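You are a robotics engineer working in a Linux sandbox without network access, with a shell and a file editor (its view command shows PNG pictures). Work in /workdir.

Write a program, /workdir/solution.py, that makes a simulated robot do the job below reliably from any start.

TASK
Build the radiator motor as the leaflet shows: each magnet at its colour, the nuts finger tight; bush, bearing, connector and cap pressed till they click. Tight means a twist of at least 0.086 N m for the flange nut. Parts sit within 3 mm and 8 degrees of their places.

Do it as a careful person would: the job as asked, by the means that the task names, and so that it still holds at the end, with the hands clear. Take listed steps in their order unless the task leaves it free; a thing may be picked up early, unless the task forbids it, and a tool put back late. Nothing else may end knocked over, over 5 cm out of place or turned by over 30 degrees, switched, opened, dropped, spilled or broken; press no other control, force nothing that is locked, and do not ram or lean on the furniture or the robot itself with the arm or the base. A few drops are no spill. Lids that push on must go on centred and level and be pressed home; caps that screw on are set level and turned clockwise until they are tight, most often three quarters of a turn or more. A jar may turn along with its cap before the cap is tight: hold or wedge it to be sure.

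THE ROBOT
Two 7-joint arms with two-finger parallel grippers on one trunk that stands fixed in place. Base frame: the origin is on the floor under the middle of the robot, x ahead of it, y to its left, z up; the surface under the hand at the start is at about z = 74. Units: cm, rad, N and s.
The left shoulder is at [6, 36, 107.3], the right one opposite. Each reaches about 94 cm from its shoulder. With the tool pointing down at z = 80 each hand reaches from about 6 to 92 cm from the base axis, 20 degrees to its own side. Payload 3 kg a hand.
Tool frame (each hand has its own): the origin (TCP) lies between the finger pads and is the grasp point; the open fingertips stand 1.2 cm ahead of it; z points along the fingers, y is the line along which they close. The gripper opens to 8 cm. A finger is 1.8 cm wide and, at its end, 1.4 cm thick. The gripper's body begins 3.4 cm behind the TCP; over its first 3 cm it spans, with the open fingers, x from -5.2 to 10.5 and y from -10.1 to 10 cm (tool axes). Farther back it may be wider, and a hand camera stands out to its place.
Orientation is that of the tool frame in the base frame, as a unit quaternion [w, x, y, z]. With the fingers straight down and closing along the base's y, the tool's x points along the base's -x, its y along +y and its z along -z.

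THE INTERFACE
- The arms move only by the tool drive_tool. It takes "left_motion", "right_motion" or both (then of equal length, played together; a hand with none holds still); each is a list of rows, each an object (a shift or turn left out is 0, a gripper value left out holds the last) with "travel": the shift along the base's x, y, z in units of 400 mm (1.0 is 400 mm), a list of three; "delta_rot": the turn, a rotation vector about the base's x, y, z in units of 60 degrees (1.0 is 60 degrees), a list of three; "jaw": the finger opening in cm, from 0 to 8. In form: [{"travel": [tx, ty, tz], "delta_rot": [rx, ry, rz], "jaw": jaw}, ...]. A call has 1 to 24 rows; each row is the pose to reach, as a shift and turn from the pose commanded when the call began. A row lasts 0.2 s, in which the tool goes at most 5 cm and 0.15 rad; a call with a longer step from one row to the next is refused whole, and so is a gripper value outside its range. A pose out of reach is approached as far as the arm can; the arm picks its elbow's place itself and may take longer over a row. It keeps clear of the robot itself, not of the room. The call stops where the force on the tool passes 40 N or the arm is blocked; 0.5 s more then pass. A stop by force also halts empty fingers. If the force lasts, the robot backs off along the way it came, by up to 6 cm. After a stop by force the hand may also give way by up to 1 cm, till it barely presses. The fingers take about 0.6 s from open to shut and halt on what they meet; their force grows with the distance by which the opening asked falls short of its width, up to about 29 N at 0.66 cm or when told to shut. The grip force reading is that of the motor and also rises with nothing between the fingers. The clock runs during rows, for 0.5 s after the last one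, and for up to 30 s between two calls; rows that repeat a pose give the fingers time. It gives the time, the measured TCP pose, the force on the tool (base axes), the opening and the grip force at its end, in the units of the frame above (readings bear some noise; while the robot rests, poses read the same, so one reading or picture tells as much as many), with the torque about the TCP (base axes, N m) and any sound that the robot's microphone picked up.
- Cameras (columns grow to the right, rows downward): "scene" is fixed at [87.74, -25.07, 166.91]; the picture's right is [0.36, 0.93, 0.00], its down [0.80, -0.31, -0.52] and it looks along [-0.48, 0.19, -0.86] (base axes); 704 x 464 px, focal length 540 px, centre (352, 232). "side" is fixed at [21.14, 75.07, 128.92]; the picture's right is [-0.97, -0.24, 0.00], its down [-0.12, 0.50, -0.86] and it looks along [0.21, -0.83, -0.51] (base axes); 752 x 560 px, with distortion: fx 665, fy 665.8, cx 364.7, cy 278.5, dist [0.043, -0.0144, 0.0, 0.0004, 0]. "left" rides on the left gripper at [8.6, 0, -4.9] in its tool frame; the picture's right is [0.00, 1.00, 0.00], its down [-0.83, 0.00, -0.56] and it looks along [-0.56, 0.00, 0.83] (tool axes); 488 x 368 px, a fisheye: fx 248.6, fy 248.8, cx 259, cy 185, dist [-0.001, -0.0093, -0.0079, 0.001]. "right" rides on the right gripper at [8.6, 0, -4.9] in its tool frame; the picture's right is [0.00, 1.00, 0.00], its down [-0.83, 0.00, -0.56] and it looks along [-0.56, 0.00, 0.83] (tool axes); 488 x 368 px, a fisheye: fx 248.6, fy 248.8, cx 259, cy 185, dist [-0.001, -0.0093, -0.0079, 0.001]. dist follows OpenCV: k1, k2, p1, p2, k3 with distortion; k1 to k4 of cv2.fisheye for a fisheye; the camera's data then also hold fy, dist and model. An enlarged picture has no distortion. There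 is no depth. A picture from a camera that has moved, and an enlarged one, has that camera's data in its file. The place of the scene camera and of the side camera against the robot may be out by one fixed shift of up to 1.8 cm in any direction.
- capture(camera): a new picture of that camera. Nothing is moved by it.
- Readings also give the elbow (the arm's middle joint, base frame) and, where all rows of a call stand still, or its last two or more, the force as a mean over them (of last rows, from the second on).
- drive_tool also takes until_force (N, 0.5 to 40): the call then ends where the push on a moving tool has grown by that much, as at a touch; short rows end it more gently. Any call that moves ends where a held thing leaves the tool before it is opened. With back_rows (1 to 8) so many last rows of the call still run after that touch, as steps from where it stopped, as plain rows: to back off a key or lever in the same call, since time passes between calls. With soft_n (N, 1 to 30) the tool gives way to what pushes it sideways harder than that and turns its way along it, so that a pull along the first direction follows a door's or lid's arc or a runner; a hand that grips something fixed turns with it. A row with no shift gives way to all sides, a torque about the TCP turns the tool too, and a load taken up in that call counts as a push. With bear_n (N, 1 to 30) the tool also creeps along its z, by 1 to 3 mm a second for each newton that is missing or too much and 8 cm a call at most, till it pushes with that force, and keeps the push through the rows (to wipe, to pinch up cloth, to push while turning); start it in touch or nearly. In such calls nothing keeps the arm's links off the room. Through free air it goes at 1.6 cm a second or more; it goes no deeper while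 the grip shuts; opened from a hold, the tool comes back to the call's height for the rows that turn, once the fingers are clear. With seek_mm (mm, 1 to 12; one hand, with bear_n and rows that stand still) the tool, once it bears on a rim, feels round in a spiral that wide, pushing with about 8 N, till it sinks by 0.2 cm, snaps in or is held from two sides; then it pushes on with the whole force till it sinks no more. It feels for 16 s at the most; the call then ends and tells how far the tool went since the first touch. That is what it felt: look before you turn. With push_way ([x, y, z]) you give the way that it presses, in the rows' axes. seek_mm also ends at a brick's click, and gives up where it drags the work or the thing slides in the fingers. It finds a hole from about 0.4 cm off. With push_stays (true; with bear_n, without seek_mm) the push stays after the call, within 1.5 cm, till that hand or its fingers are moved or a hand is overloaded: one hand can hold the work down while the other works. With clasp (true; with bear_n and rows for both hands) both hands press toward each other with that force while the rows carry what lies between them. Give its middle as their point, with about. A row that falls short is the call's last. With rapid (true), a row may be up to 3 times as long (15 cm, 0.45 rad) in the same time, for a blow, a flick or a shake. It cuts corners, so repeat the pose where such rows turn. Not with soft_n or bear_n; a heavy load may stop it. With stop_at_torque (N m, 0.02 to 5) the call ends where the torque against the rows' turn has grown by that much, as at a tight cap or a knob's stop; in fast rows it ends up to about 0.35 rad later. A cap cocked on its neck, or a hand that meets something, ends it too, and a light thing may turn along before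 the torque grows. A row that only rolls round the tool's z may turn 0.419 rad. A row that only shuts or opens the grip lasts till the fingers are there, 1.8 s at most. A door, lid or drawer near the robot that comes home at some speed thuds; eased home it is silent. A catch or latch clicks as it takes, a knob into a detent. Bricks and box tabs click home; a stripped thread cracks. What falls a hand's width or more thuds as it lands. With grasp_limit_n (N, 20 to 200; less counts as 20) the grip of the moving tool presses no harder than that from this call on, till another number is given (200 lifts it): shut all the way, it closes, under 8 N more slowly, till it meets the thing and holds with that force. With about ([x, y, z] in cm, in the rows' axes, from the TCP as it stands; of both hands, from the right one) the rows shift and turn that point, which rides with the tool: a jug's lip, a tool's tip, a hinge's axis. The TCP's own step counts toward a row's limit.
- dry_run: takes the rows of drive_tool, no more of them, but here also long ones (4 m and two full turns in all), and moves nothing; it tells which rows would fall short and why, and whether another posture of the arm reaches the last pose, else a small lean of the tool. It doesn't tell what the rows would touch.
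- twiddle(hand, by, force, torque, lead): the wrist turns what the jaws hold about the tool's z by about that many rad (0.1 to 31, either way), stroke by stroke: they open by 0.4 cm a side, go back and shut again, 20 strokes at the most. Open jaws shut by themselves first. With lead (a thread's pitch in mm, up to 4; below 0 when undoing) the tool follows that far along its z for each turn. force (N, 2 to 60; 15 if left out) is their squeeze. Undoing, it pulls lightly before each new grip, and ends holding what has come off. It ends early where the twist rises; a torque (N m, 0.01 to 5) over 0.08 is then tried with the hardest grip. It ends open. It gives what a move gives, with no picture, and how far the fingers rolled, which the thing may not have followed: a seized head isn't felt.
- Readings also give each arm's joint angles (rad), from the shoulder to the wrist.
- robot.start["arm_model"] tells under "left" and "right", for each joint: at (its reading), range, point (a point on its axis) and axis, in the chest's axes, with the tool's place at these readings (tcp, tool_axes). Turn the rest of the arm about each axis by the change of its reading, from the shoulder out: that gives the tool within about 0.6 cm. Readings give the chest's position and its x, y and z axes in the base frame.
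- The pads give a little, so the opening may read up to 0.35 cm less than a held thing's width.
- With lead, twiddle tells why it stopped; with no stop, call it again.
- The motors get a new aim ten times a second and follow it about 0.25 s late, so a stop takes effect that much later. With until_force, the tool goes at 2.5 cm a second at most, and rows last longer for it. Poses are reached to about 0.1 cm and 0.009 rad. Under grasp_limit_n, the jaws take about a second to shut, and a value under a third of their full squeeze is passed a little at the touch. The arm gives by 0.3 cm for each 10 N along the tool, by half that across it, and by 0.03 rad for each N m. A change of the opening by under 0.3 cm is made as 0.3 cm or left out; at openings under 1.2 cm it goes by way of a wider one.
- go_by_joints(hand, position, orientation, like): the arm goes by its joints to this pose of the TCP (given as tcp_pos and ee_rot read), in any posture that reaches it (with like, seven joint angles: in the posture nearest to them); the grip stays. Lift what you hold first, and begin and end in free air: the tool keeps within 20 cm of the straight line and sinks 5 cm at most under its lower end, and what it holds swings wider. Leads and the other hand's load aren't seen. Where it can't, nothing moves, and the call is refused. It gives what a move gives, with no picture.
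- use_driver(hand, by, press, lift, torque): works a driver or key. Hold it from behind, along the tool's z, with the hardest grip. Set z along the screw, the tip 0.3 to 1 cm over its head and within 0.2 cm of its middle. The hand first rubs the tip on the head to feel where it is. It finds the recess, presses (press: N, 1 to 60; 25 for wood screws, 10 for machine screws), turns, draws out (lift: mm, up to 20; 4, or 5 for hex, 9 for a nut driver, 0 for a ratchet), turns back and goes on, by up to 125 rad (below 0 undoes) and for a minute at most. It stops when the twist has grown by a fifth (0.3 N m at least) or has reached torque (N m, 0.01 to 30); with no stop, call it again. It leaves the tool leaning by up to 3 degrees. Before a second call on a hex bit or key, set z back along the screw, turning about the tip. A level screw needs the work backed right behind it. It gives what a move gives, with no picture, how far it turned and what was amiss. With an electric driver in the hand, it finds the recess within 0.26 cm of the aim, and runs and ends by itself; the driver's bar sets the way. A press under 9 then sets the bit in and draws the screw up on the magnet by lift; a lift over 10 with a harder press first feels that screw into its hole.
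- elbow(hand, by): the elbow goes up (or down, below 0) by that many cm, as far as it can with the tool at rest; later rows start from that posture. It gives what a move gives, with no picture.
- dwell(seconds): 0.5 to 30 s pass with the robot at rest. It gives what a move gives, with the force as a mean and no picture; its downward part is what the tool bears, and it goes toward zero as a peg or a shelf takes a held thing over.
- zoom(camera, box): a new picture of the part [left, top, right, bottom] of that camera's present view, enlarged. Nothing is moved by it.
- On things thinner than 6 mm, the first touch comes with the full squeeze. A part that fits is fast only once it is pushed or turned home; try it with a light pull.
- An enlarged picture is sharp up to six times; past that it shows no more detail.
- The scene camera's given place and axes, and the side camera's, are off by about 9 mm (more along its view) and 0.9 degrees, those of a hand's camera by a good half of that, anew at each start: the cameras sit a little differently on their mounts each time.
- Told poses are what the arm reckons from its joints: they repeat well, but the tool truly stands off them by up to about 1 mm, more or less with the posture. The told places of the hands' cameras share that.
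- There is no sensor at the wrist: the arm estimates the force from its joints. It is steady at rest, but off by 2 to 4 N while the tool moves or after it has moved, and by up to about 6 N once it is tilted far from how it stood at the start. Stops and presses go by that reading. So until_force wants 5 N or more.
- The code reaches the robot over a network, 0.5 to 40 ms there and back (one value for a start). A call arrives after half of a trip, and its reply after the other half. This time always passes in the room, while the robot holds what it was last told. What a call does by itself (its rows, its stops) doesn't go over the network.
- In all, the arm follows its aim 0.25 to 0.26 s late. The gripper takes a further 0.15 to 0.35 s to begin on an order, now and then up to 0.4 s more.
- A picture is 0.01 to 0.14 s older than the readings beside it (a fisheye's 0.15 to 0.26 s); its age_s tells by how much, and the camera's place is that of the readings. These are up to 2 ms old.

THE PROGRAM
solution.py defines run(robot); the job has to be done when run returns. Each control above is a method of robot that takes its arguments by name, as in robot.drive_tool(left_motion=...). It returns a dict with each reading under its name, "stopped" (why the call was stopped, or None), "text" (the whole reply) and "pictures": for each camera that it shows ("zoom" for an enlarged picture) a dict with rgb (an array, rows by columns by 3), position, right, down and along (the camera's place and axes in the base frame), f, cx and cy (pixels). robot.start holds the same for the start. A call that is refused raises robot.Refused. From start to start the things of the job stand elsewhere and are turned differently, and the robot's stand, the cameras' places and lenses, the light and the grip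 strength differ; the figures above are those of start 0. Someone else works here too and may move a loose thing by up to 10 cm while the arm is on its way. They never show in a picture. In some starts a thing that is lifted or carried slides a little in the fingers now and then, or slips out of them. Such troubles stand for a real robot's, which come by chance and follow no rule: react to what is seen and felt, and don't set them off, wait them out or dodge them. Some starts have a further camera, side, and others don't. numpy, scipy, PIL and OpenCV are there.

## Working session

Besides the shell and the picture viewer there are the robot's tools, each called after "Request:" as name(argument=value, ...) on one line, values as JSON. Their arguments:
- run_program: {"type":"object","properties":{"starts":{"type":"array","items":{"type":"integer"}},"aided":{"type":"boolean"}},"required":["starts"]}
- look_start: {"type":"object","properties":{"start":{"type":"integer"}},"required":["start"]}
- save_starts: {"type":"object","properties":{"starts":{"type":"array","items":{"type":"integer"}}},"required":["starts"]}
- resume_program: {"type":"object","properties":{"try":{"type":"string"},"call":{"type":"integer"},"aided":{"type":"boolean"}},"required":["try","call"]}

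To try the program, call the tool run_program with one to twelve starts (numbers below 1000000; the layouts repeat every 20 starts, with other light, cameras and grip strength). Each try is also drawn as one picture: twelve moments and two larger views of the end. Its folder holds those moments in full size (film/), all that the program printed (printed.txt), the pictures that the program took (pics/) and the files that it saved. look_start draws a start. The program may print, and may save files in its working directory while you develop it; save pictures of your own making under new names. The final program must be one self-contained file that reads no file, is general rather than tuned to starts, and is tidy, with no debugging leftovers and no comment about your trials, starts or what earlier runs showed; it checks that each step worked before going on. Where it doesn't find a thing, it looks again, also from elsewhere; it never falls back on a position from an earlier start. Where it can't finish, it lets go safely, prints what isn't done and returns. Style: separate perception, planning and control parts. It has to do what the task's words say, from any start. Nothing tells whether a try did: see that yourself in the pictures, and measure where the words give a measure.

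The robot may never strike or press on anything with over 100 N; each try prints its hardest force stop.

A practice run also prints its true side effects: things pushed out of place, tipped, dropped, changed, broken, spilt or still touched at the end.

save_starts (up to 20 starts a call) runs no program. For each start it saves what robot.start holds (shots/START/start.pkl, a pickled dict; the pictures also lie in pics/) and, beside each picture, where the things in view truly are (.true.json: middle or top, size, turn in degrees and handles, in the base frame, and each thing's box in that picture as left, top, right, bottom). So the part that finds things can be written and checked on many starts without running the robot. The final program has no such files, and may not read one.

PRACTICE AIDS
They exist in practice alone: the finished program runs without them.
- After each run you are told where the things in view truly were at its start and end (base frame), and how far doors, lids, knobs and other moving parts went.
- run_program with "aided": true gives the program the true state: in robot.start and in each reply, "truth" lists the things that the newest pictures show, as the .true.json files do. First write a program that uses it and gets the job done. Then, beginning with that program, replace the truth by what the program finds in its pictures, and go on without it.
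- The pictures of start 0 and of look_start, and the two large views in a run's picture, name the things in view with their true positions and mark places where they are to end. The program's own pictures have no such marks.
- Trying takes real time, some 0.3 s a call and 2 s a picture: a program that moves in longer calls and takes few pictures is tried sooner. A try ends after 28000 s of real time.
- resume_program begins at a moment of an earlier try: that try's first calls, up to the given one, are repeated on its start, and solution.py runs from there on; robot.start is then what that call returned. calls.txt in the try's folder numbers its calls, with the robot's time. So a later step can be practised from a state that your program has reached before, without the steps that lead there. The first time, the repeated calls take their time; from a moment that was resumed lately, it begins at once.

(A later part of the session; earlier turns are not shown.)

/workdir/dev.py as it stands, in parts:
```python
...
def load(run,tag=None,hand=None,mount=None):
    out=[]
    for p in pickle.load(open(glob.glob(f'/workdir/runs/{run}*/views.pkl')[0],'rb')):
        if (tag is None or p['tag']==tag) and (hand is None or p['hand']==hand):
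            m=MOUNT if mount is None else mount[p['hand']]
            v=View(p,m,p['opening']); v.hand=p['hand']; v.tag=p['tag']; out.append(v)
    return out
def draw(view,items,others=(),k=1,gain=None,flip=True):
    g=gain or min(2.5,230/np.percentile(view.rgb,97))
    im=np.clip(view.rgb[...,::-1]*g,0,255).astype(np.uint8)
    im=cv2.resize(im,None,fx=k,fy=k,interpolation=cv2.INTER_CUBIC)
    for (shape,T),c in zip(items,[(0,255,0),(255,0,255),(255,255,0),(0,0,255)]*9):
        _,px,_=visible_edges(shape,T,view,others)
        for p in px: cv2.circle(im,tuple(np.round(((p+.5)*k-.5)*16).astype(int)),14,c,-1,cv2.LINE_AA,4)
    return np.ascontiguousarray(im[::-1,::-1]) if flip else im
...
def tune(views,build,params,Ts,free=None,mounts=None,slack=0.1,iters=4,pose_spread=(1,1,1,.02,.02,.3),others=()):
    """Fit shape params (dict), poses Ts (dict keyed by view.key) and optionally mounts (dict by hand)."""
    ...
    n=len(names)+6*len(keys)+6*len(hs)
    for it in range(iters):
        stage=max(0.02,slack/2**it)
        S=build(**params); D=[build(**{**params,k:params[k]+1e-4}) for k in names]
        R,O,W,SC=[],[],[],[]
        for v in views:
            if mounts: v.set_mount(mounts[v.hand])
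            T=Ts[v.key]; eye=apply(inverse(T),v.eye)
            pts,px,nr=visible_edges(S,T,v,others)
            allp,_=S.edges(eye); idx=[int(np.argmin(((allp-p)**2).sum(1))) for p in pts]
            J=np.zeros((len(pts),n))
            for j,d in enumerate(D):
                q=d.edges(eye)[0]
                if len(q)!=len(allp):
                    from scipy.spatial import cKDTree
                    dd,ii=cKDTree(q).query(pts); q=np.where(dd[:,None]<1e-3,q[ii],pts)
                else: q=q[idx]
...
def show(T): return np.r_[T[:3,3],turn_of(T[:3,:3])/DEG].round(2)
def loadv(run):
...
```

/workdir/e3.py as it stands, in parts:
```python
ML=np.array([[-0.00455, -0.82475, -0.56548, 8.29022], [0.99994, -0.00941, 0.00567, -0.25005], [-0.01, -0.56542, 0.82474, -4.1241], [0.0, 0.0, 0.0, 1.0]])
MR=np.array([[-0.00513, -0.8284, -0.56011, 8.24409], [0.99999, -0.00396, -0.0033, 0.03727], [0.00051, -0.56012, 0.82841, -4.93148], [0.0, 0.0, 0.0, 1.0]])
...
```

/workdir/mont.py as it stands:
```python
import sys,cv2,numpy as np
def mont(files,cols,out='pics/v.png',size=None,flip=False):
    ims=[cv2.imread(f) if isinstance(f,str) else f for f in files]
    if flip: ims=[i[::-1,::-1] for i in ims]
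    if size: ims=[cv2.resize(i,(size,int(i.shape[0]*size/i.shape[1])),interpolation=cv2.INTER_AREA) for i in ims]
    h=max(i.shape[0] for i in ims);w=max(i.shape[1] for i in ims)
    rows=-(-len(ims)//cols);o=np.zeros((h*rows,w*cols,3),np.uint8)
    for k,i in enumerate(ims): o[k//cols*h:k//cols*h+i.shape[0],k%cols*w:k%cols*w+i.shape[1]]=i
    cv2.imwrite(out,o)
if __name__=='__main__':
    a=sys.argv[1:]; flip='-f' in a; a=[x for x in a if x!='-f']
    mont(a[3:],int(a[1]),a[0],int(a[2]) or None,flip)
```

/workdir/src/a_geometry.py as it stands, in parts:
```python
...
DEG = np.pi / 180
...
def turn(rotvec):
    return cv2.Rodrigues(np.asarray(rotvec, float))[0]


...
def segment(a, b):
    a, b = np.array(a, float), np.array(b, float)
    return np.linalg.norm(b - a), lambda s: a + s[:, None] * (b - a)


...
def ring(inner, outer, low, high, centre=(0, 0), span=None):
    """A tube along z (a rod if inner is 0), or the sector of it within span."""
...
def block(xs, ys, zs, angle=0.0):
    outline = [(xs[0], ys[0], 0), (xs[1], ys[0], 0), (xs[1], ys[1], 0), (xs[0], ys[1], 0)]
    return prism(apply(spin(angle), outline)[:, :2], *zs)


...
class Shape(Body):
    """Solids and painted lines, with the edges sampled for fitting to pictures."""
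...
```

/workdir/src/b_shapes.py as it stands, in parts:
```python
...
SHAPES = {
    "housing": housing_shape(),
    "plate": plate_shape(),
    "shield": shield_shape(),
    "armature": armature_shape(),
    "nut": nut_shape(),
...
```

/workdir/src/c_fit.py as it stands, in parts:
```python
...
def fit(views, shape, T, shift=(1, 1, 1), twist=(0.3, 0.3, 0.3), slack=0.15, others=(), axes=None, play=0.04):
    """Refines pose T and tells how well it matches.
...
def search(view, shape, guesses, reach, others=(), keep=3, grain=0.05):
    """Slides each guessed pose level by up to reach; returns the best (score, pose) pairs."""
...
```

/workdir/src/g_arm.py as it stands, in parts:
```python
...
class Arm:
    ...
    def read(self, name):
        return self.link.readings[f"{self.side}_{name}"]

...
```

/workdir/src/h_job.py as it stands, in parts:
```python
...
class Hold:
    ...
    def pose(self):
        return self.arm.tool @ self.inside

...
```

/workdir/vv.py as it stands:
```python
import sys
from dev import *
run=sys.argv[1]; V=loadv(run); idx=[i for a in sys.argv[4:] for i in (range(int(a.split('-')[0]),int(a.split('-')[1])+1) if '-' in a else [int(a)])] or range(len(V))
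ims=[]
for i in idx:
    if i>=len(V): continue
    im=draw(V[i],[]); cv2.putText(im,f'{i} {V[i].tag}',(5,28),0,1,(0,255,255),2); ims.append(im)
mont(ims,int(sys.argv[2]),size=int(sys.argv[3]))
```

View /workdir/pics/v.png

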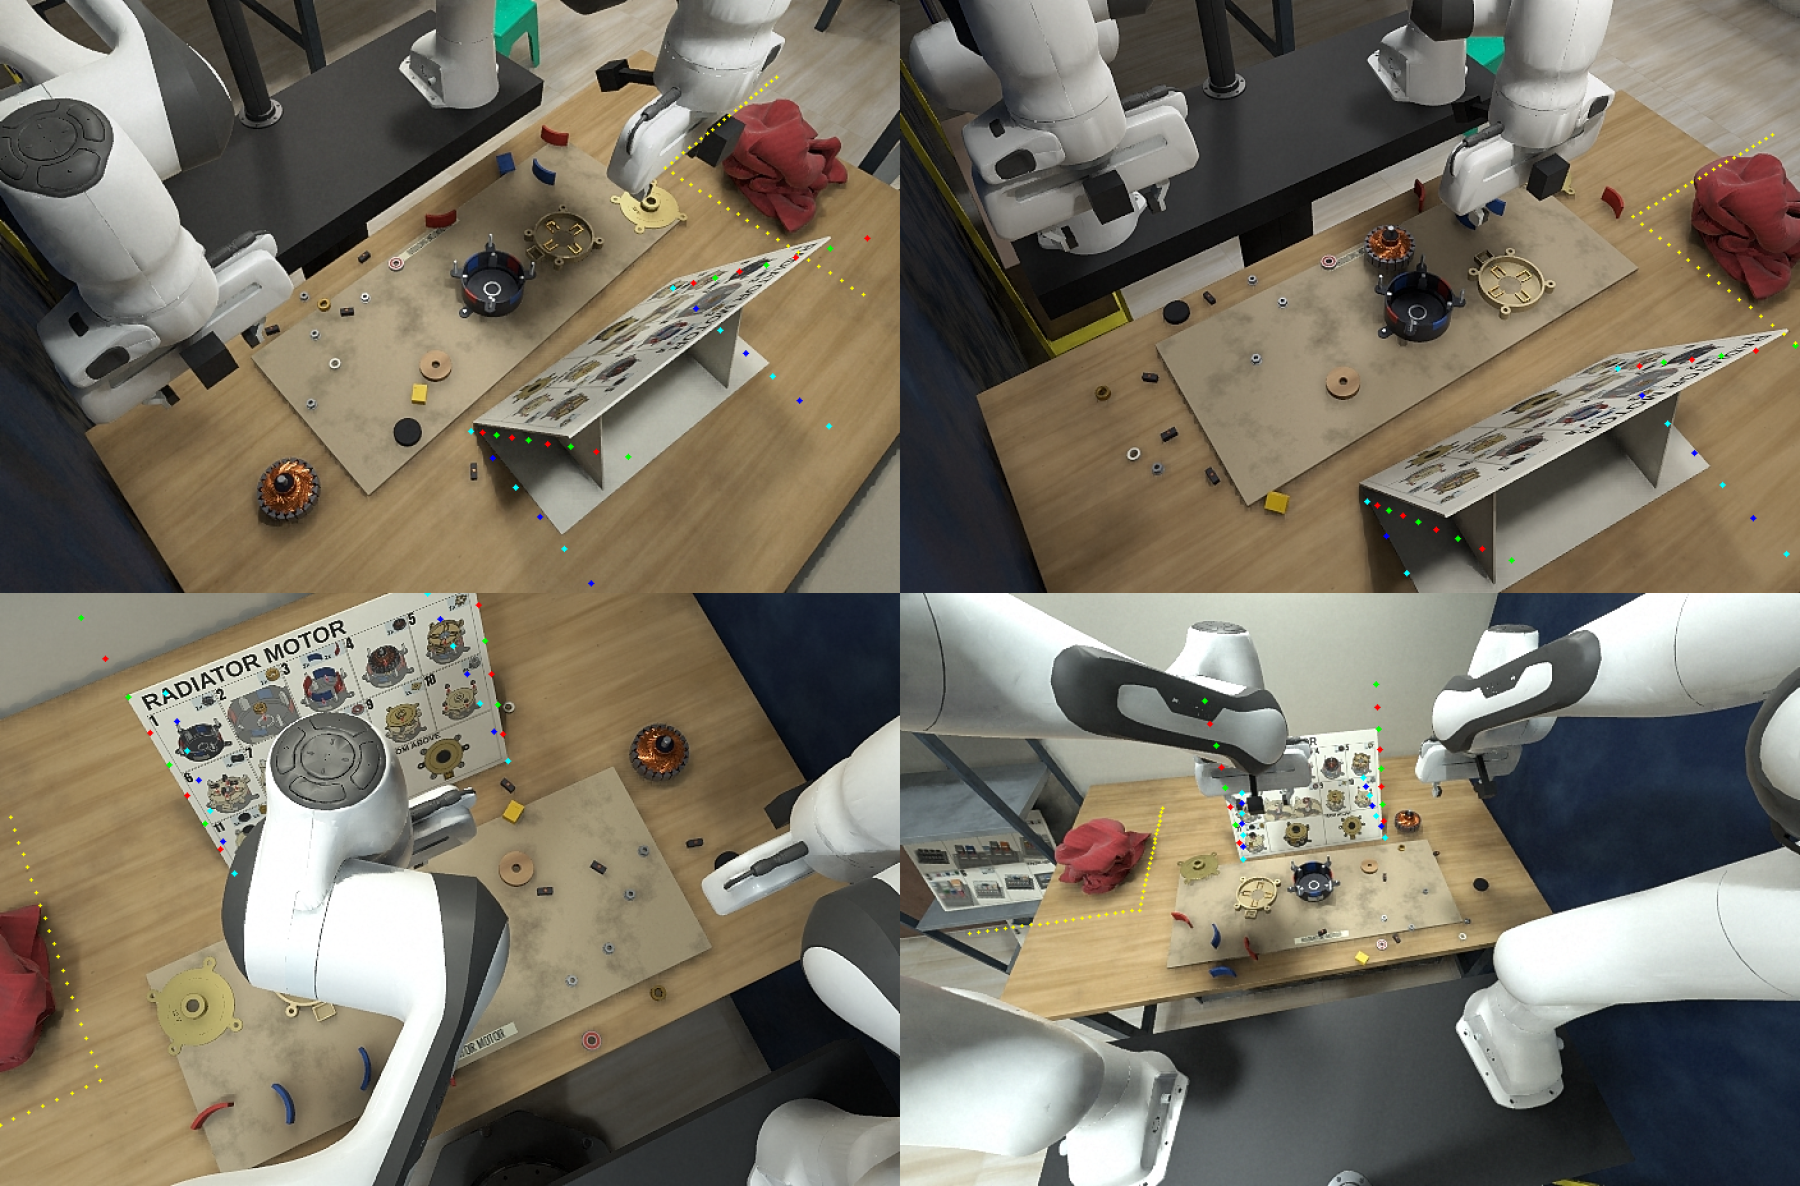

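```bash
cd /workdir && python3 - <<'E'
from dev import *
for r in ('013','014','015'):
    V=loadv(r); print(r,[(i,v.tag,np.round(v.point[:2]).astype(int).tolist()) for i,v in enumerate(V)])
V=load('007'); print([(i,v.tag) for i,v in enumerate(V)])
E
```

```text
013 [(0, 'check', [51, -2]), (1, 'inspect', [57, -32]), (2, 'take', [57, -32]), (3, 'see_held', [55, -2]), (4, 'see_motor', [52, -2]), (5, 'check', [55, -2]), (6, 'inspect', [64, -17]), (7, 'take', [64, -17]), (8, 'see_held', [53, -30]), (9, 'stand_up', [53, -30]), (10, 'inspect', [53, -30]), (11, 'take', [53, -30]), (12, 'see_held', [52, 1]), (13, 'see_motor', [52, -2]), (14, 'check', [52, 1]), (15, 'inspect', [54, -22]), (16, 'take', [54, -22]), (17, 'see_held', [50, -2]), (18, 'see_motor', [52, -2]), (19, 'check', [50, -2]), (20, 'inspect', [34, 0]), (21, 'take', [34, 0]), (22, 'see_held', [52, -4]), (23, 'see_motor', [52, -2]), (24, 'check', [52, -4]), (25, 'inspect', [31, -32]), (26, 'take', [31, -32]), (27, 'see_held', [52, -2]), (28, 'see_motor', [52, -2]), (29, 'check', [52, -2]), (30, 'inspect', [64, -29]), (31, 'take', [64, -29]), (32, 'see_held', [52, -2]), (33, 'see_motor', [52, -2]), (34, 'see_held', [52, -2]), (35, 'check', [52, -2])]
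014 [(0, 'inspect', [52, -4]), (1, 'check', [52, -4]), (2, 'inspect', [60, 30]), (3, 'take', [60, 30]), (4, 'see_held', [52, -2]), (5, 'see_motor', [52, -2]), (6, 'see_held', [52, -2]), (7, 'check', [52, -2]), (8, 'inspect', [39, -18]), (9, 'take', [39, -18]), (10, 'see_held', [48, 2]), (11, 'see_motor', [52, -2]), (12, 'see_held', [48, 2]), (13, 'run', [48, 2]), (14, 'run', [48, 2]), (15, 'run', [48, 2])]
015 [(0, 'see', [48, 2]), (1, 'see', [48, 2]), (2, 'see', [48, 2]), (3, 'see', [48, 2]), (4, 'see', [48, 2]), (5, 'see', [48, 2]), (6, 'see', [48, 2]), (7, 'see', [48, 2]), (8, 'inspect', [43, -48]), (9, 'take', [43, -48]), (10, 'see_held', [52, -2]), (11, 'see_motor', [52, -2]), (12, 'see_held', [52, -2]), (13, 'see_held', [52, -2]), (14, 'check', [52, -2]), (15, 'inspect', [33, -13]), (16, 'take', [33, -13]), (17, 'see_held', [39, -14]), (18, 'stand_up', [40, -14]), (19, 'inspect', [39, -14]), (20, 'take', [39, -14]), (21, 'see_held', [39, -14]), (22, 'stand_up', [39, -14]), (23, 'inspect', [39, -14]), (24, 'take', [39, -14]), (25, 'see_held', [46, -2]), (26, 'see_motor', [52, -2]), (27, 'see_held', [46, -2]), (28, 'see_held', [46, -2]), (29, 'check', [46, -2])]
[(0, 'brush'), (1, 'brush'), (2, 'brush'), (3, 'brush'), (4, 'bearing'), (5, 'bearing'), (6, 'bearing'), (7, 'bearing'), (8, 'cap'), (9, 'cap'), (10, 'cap'), (11, 'cap'), (12, 'bush'), (13, 'bush'), (14, 'bush'), (15, 'bush'), (16, 'spacer'), (17, 'spacer'), (18, 'spacer'), (19, 'spacer'), (20, 'nut'), (21, 'nut'), (22, 'nut'), (23, 'nut'), (24, 'conn'), (25, 'conn'), (26, 'conn'), (27, 'conn'), (28, 'arm'), (29, 'arm'), (30, 'arm'), (31, 'arm'), (32, 'disc'), (33, 'disc'), (34, 'disc'), (35, 'disc'), (36, 'house'), (37, 'house'), (38, 'house'), (39, 'house'), (40, 'plate'), (41, 'plate'), (42, 'plate'), (43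, 'plate'), (44, 'shield'), (45, 'shield'), (46, 'shield'), (47, 'shield'), (48, 'magnet'), (49, 'magnet'), (50, 'magnet'), (51, 'magnet'), (52, 'house'), (53, 'house'), (54, 'house'), (55, 'house')]
```

```bash
cd /workdir && python3 vv.py 015 6 310 8-29
```

```text
(no output)
```

View /workdir/pics/v.png

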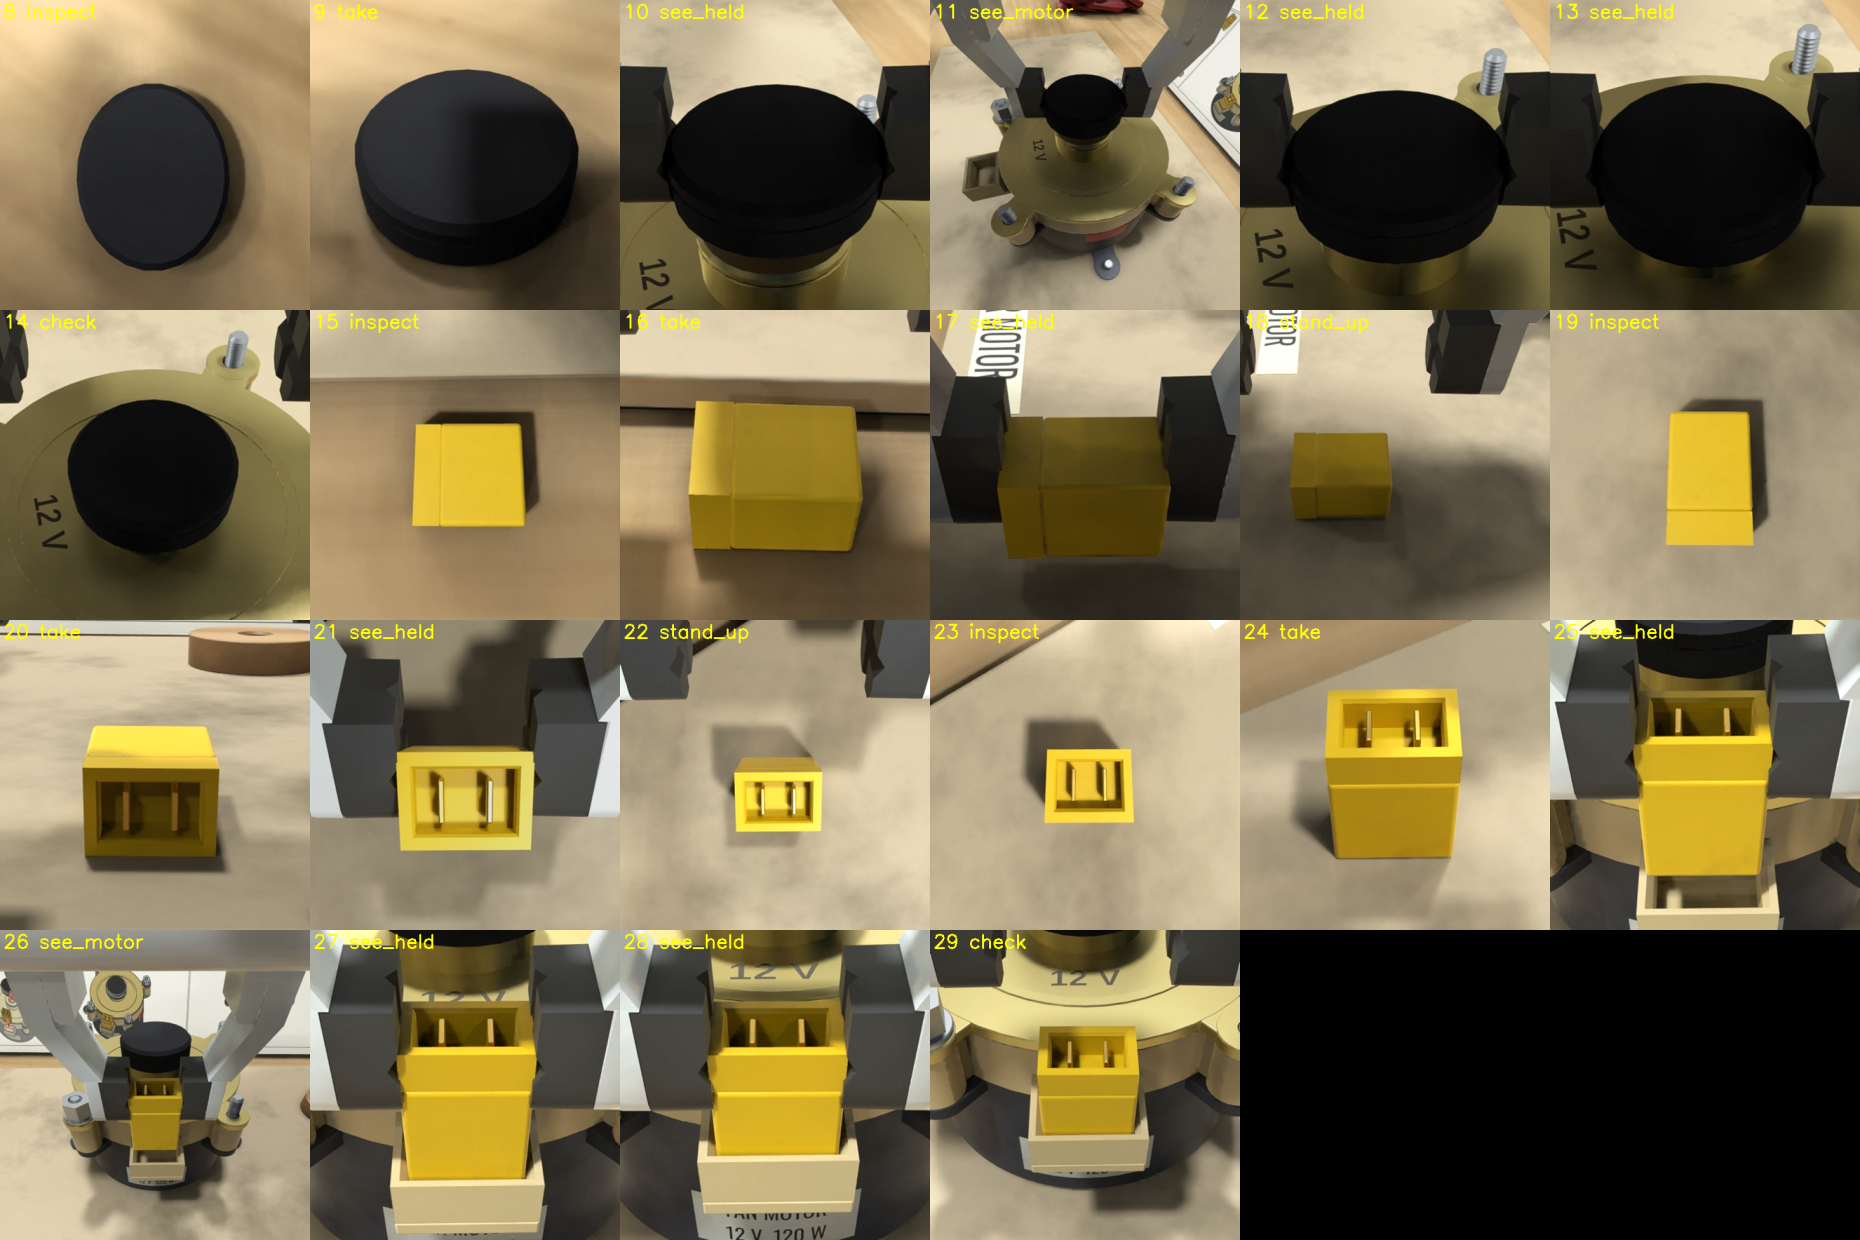

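```bash
cd /workdir && cat > t1.py <<'E'
from dev import *
exec(open('e3.py').read().split('def setup')[0])
V=load('007',mount={'left':ML,'right':MR}); W=loadv('015')
def capf(r,h,b,hb): return Shape([ring(0,r,0,h-hb),ring(0,r-b,h-hb,h)],spacing=.06)
vs=V[8:12]+W[8:10]
T=fit(vs,SHAPES['cap'],search(vs[0],SHAPES['cap'],[pose((43.05,-47.6,74.1))],1.5)[0][1],twist=(0,0,0))[0]
for k,v in enumerate(vs): v.key=k
Ts={k:T for k in range(len(vs))}
print(show(T)); 
for h in (0.95,1.1): print(tune(vs,capf,dict(r=2.,h=h,b=.08,hb=.08),dict(Ts),pose_spread=(.02,.02,.02,.001,.001,.001),slack=.12,iters=6))
for v in vs: v.key=0
Ts={0:T}; p=tune(vs,capf,dict(r=2.,h=1.05,b=.08,hb=.08),Ts,pose_spread=(1,1,1,.001,.001,.001),slack=.12,iters=6); print(p,show(Ts[0]))
ims=[draw(v,[(capf(**p),Ts[0])],gain=3) for v in vs]
def conf(a,b,h,s,ma,mb):
    m=[(-ma,-mb,h),(ma,-mb,h),(ma,mb,h),(-ma,mb,h)]; q=[(-a,-b,s),(a,-b,s),(a,b,s),(-a,b,s)]
    return Shape([block((-a,a),(-b,b),(0,h))],[segment(l[i-1],l[i]) for l in (m,q) for i in range(4)],.06)
vs=W[23:25]; S=conf(.7,.975,2.55,1.95,.5,.78)
T=fit(vs,S,search(vs[1],S,[pose((39,-14,75),turn(a*DEG*Z)) for a in range(0,180,6)],1.5)[0][1],twist=(0,0,.2))[0]; print(show(T))
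us=W[15:17]; U=fit(us,S,search(us[1],S,[pose((33,-13.2,74.8),turn(a*DEG*Z)@turn(90*DEG*Y))@pose((0,0,-1.27)) for a in range(0,360,6)],1.5)[0][1],twist=(0,0,.2))[0]; print(show(U))
for v in vs: v.key=0
for v in us: v.key=1
Ts={0:T,1:U}; p=tune(vs+us,conf,dict(a=.7,b=.975,h=2.55,s=1.95,ma=.5,mb=.78),Ts,slack=.08); print(p)
ims+=[draw(v,[(conf(**p),Ts[v.key])]) for v in vs+us]
vs=V[32:36]; f=lambda r,ri,h: Shape([ring(ri,r,0,h)])
T=search(vs[0],SHAPES['stand'],[pose((56.2,-17.7,75))],1.5)[0][1]
for v in vs: v.key=0
Ts={0:T}; p=tune(vs,f,dict(r=2.5,ri=.55,h=1.1),Ts,pose_spread=(1,1,.05,.001,.001,.001),slack=.3,iters=7); print(p,show(Ts[0]))
ims+=[draw(v,[(f(**p),Ts[0])]) for v in vs[:2]]
mont(ims,6,size=310)
E
python3 t1.py
```

```text
[ 43.08 -47.53  74.05   0.     0.     0.  ]Traceback (most recent call last):
  File "/workdir/t1.py", line 10, in <module>
    for h in (0.95,1.1): print(tune(vs,capf,dict(r=2.,h=h,b=.08,hb=.08),dict(Ts),pose_spread=(.02,.02,.02,.001,.001,.001),slack=.12,iters=6))
                               ~~~~^^^^^^^^^^^^^^^^^^^^^^^^^^^^^^^^^^^^^^^^^^^^^^^^^^^^^^^^^^^^^^^^^^^^^^^^^^^^^^^^^^^^^^^^^^^^^^^^^^^^^^^^^
  File "/workdir/dev.py", line 67, in tune
    sc=v.scale(T[:3,3]); o,s=edge_candidates(v,px,nr,int(max(4,2*stage*sc)))
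                             ~~~~~~~~~~~~~~~^^^^^^^^^^^^^^^^^^^^^^^^^^^^^^^^
  File "ALL", line 481, in edge_candidates
  File "ALL", line 481, in <genexpr>
  File "ALL", line 448, in sample
cv2.error: OpenCV(4.12.0) /io/opencv/modules/imgproc/src/imgwarp.cpp:1703: error: (-215:Assertion failed) !_map1.empty() in function 'remap'
```

View /workdir/pics/v.png

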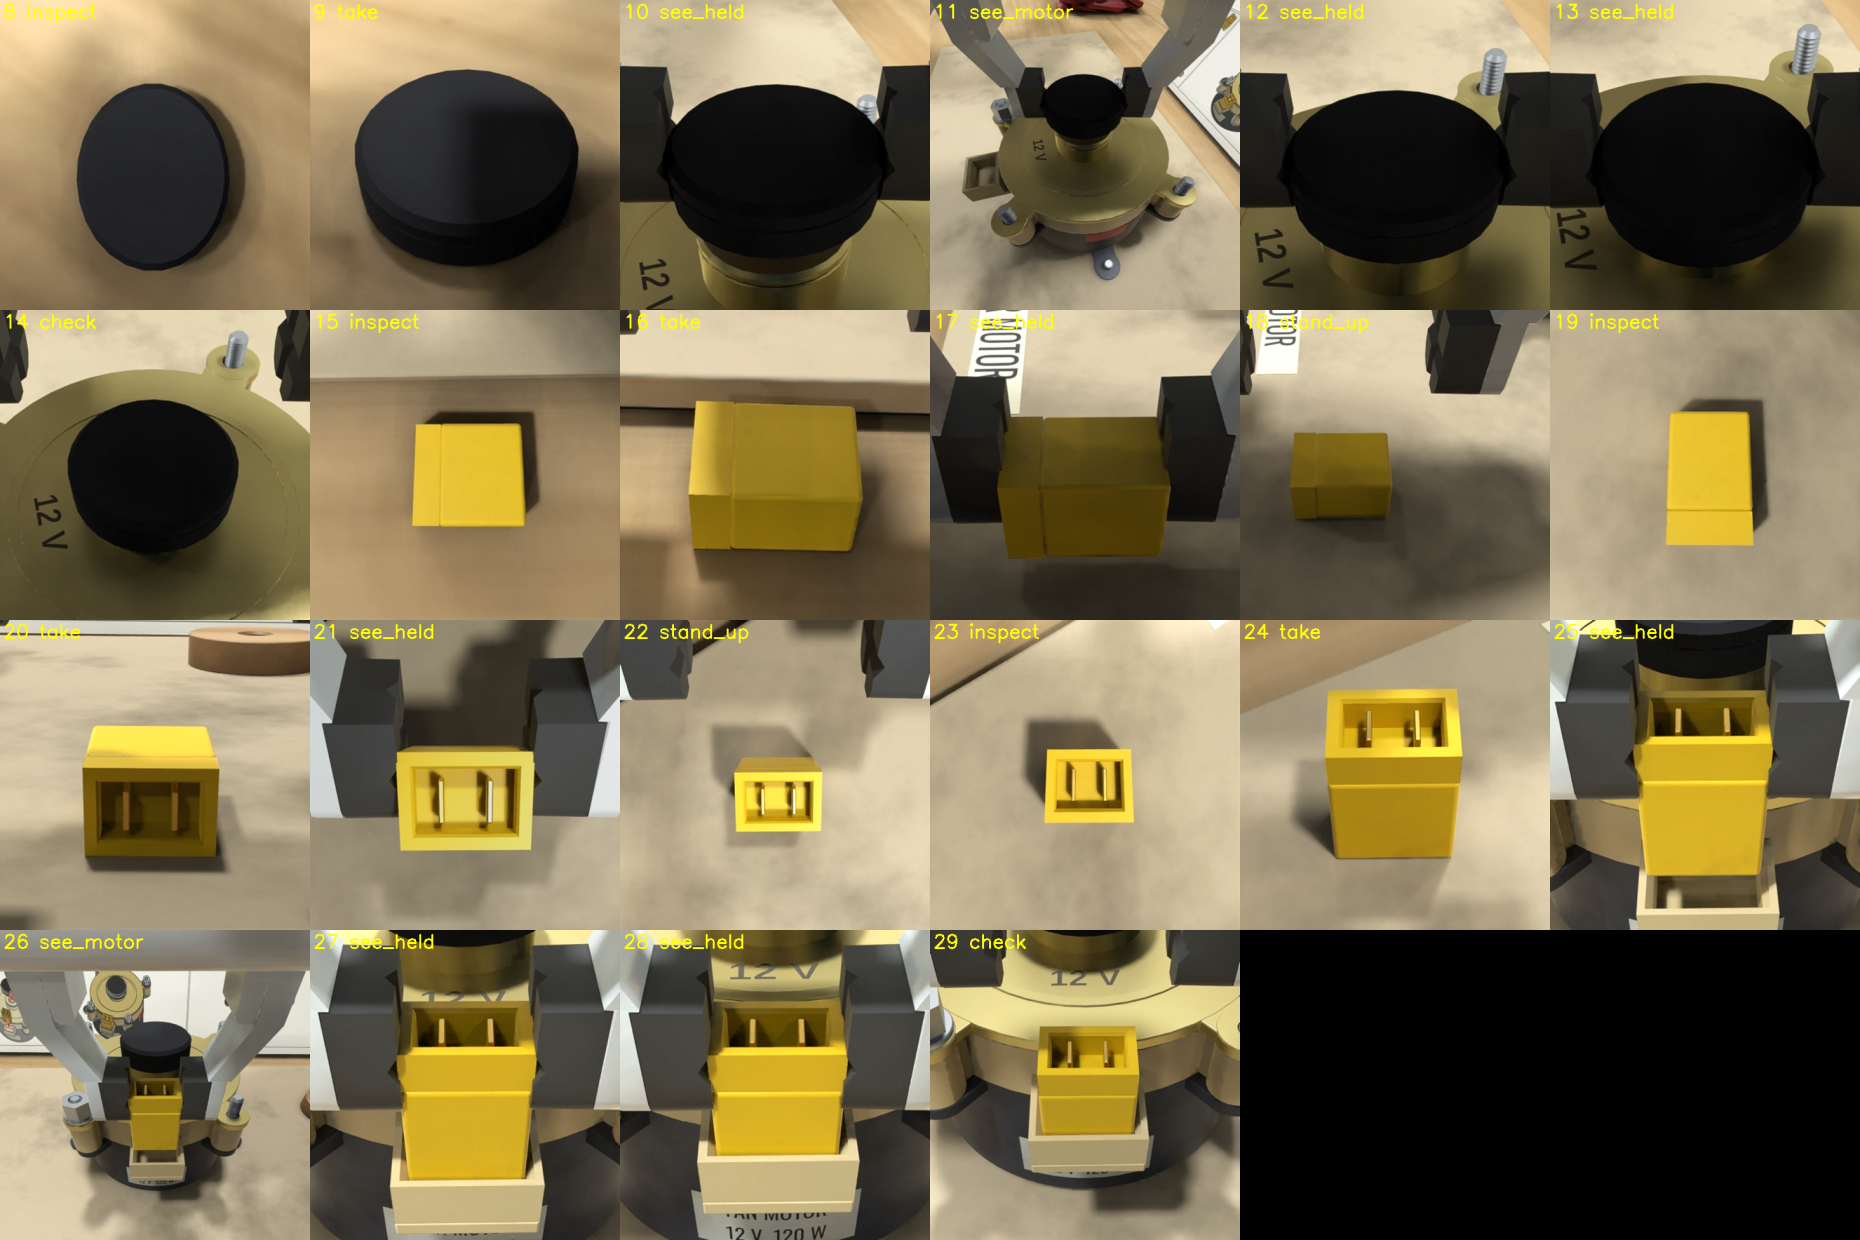

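```bash
cd /workdir && sed -i 's/^            pts,px,nr=visible_edges(S,T,v,others)$/            pts,px,nr=visible_edges(S,T,v,others)\n            if not len(pts): continue/' dev.py && python3 t1.py
```

```text
[ 43.08 -47.53  74.05   0.     0.     0.  ]
{'r': 1.994, 'h': 0.893, 'b': -0.0, 'hb': 0.001}
{'r': 1.995, 'h': 0.877, 'b': 0.004, 'hb': 0.006}
{'r': 1.996, 'h': 0.928, 'b': 0.007, 'hb': 0.037} [ 43.1  -47.53  74.03  -0.09  -0.21   0.  ]
[ 39.01 -13.76  75.02   0.     0.   150.2 ]
[ 33.06 -14.52  74.83 -68.8   69.59  68.8 ]
{'a': 0.682, 'b': 0.986, 'h': 2.616, 's': 2.007, 'ma': 0.495, 'mb': 0.748}
{'r': 2.394, 'ri': 0.657, 'h': 1.069} [ 56.17 -17.85  74.99  -0.09   0.14  -0.  ]
```

View /workdir/pics/v.png

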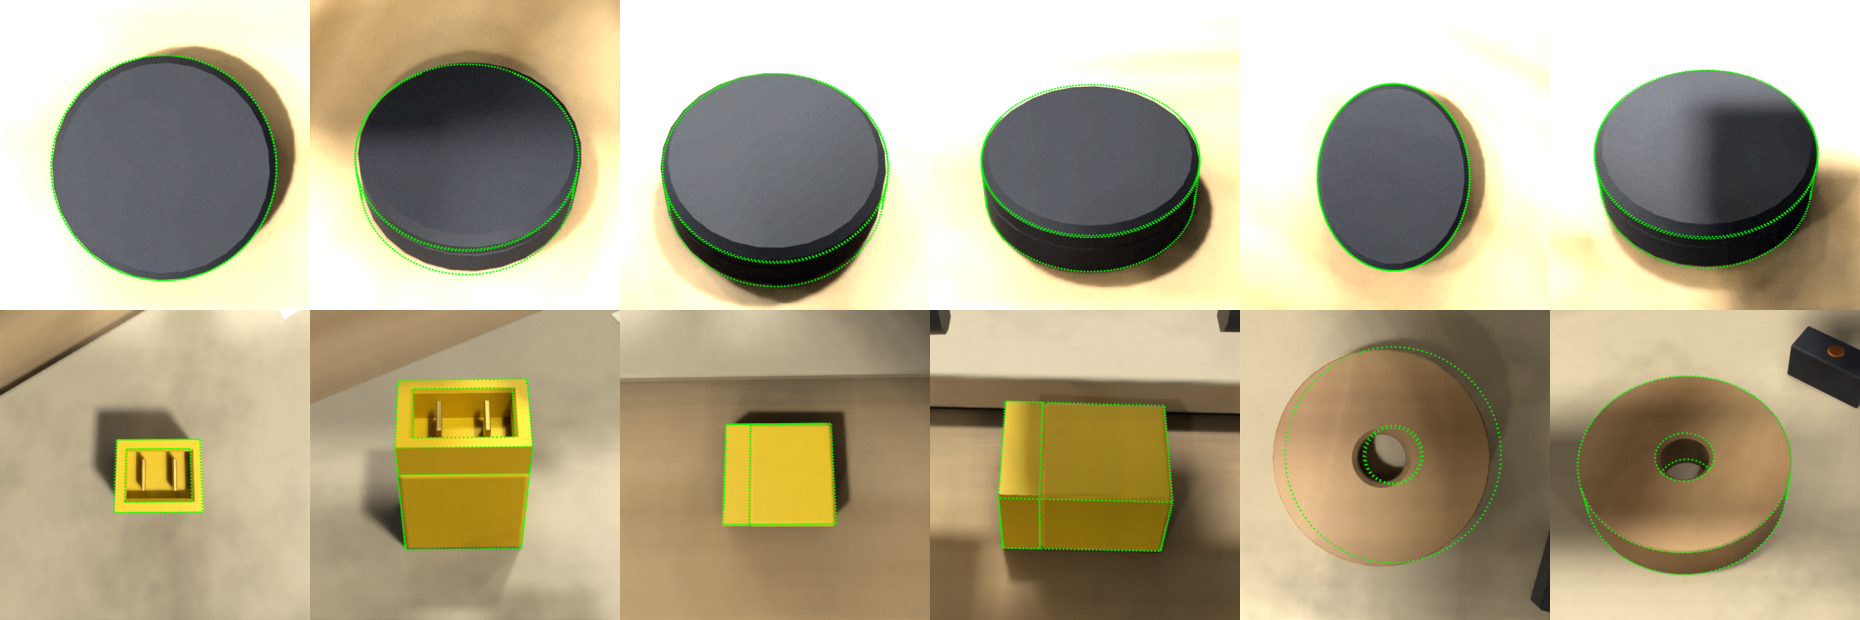

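```bash
cd /workdir && for s in 20 21 22 23 24 25 26 27 28 29; do d=runs/016_start$s; echo $s $(stat -c %y $d/solution.py $d/cal.pkl $d/views.pks $d/film.png | cut -c12-19) $(tail -1 $d/calls.txt | cut -c1-60); done; ls -la runs/016_start20/pics | head -5; du -sh runs/016_start20
```

```text
20 04:05:51 04:06:32 04:08:09 00:00:00 107 167.9 s drive_tool
21 04:05:38 04:06:21 04:08:06 00:00:00 110 178.6 s drive_tool
22 04:05:53 04:06:34 04:08:09 00:00:00 110 160.1 s drive_tool
23 04:05:38 04:06:19 04:07:56 00:00:00 108 169.0 s drive_tool
24 04:06:04 04:06:45 04:07:49 00:00:00 95 140.2 s drive_tool
25 04:05:53 04:06:33 04:08:04 00:00:00 106 159.6 s drive_tool
26 04:05:39 04:06:20 04:07:51 00:00:00 102 159.8 s drive_tool
27 04:05:38 04:06:21 04:06:36 00:00:00 39 65.8 s zoom
28 04:06:06 04:06:47 04:08:24 00:00:00 104 166.6 s drive_tool
29 04:05:53 04:06:35 04:08:09 00:00:00 106 162.4 s drive_tool
total 14380
drwxr-xr-x 2 agent agent   4096 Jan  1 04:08 .
drwxr-xr-x 4 agent agent   4096 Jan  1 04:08 ..
-rw-r--r-- 1 agent agent    265 Jan  1  1970 000_left.json
-rw-r--r-- 1 agent agent 265144 Jan  1  1970 000_left.png
33M	runs/016_start20
```

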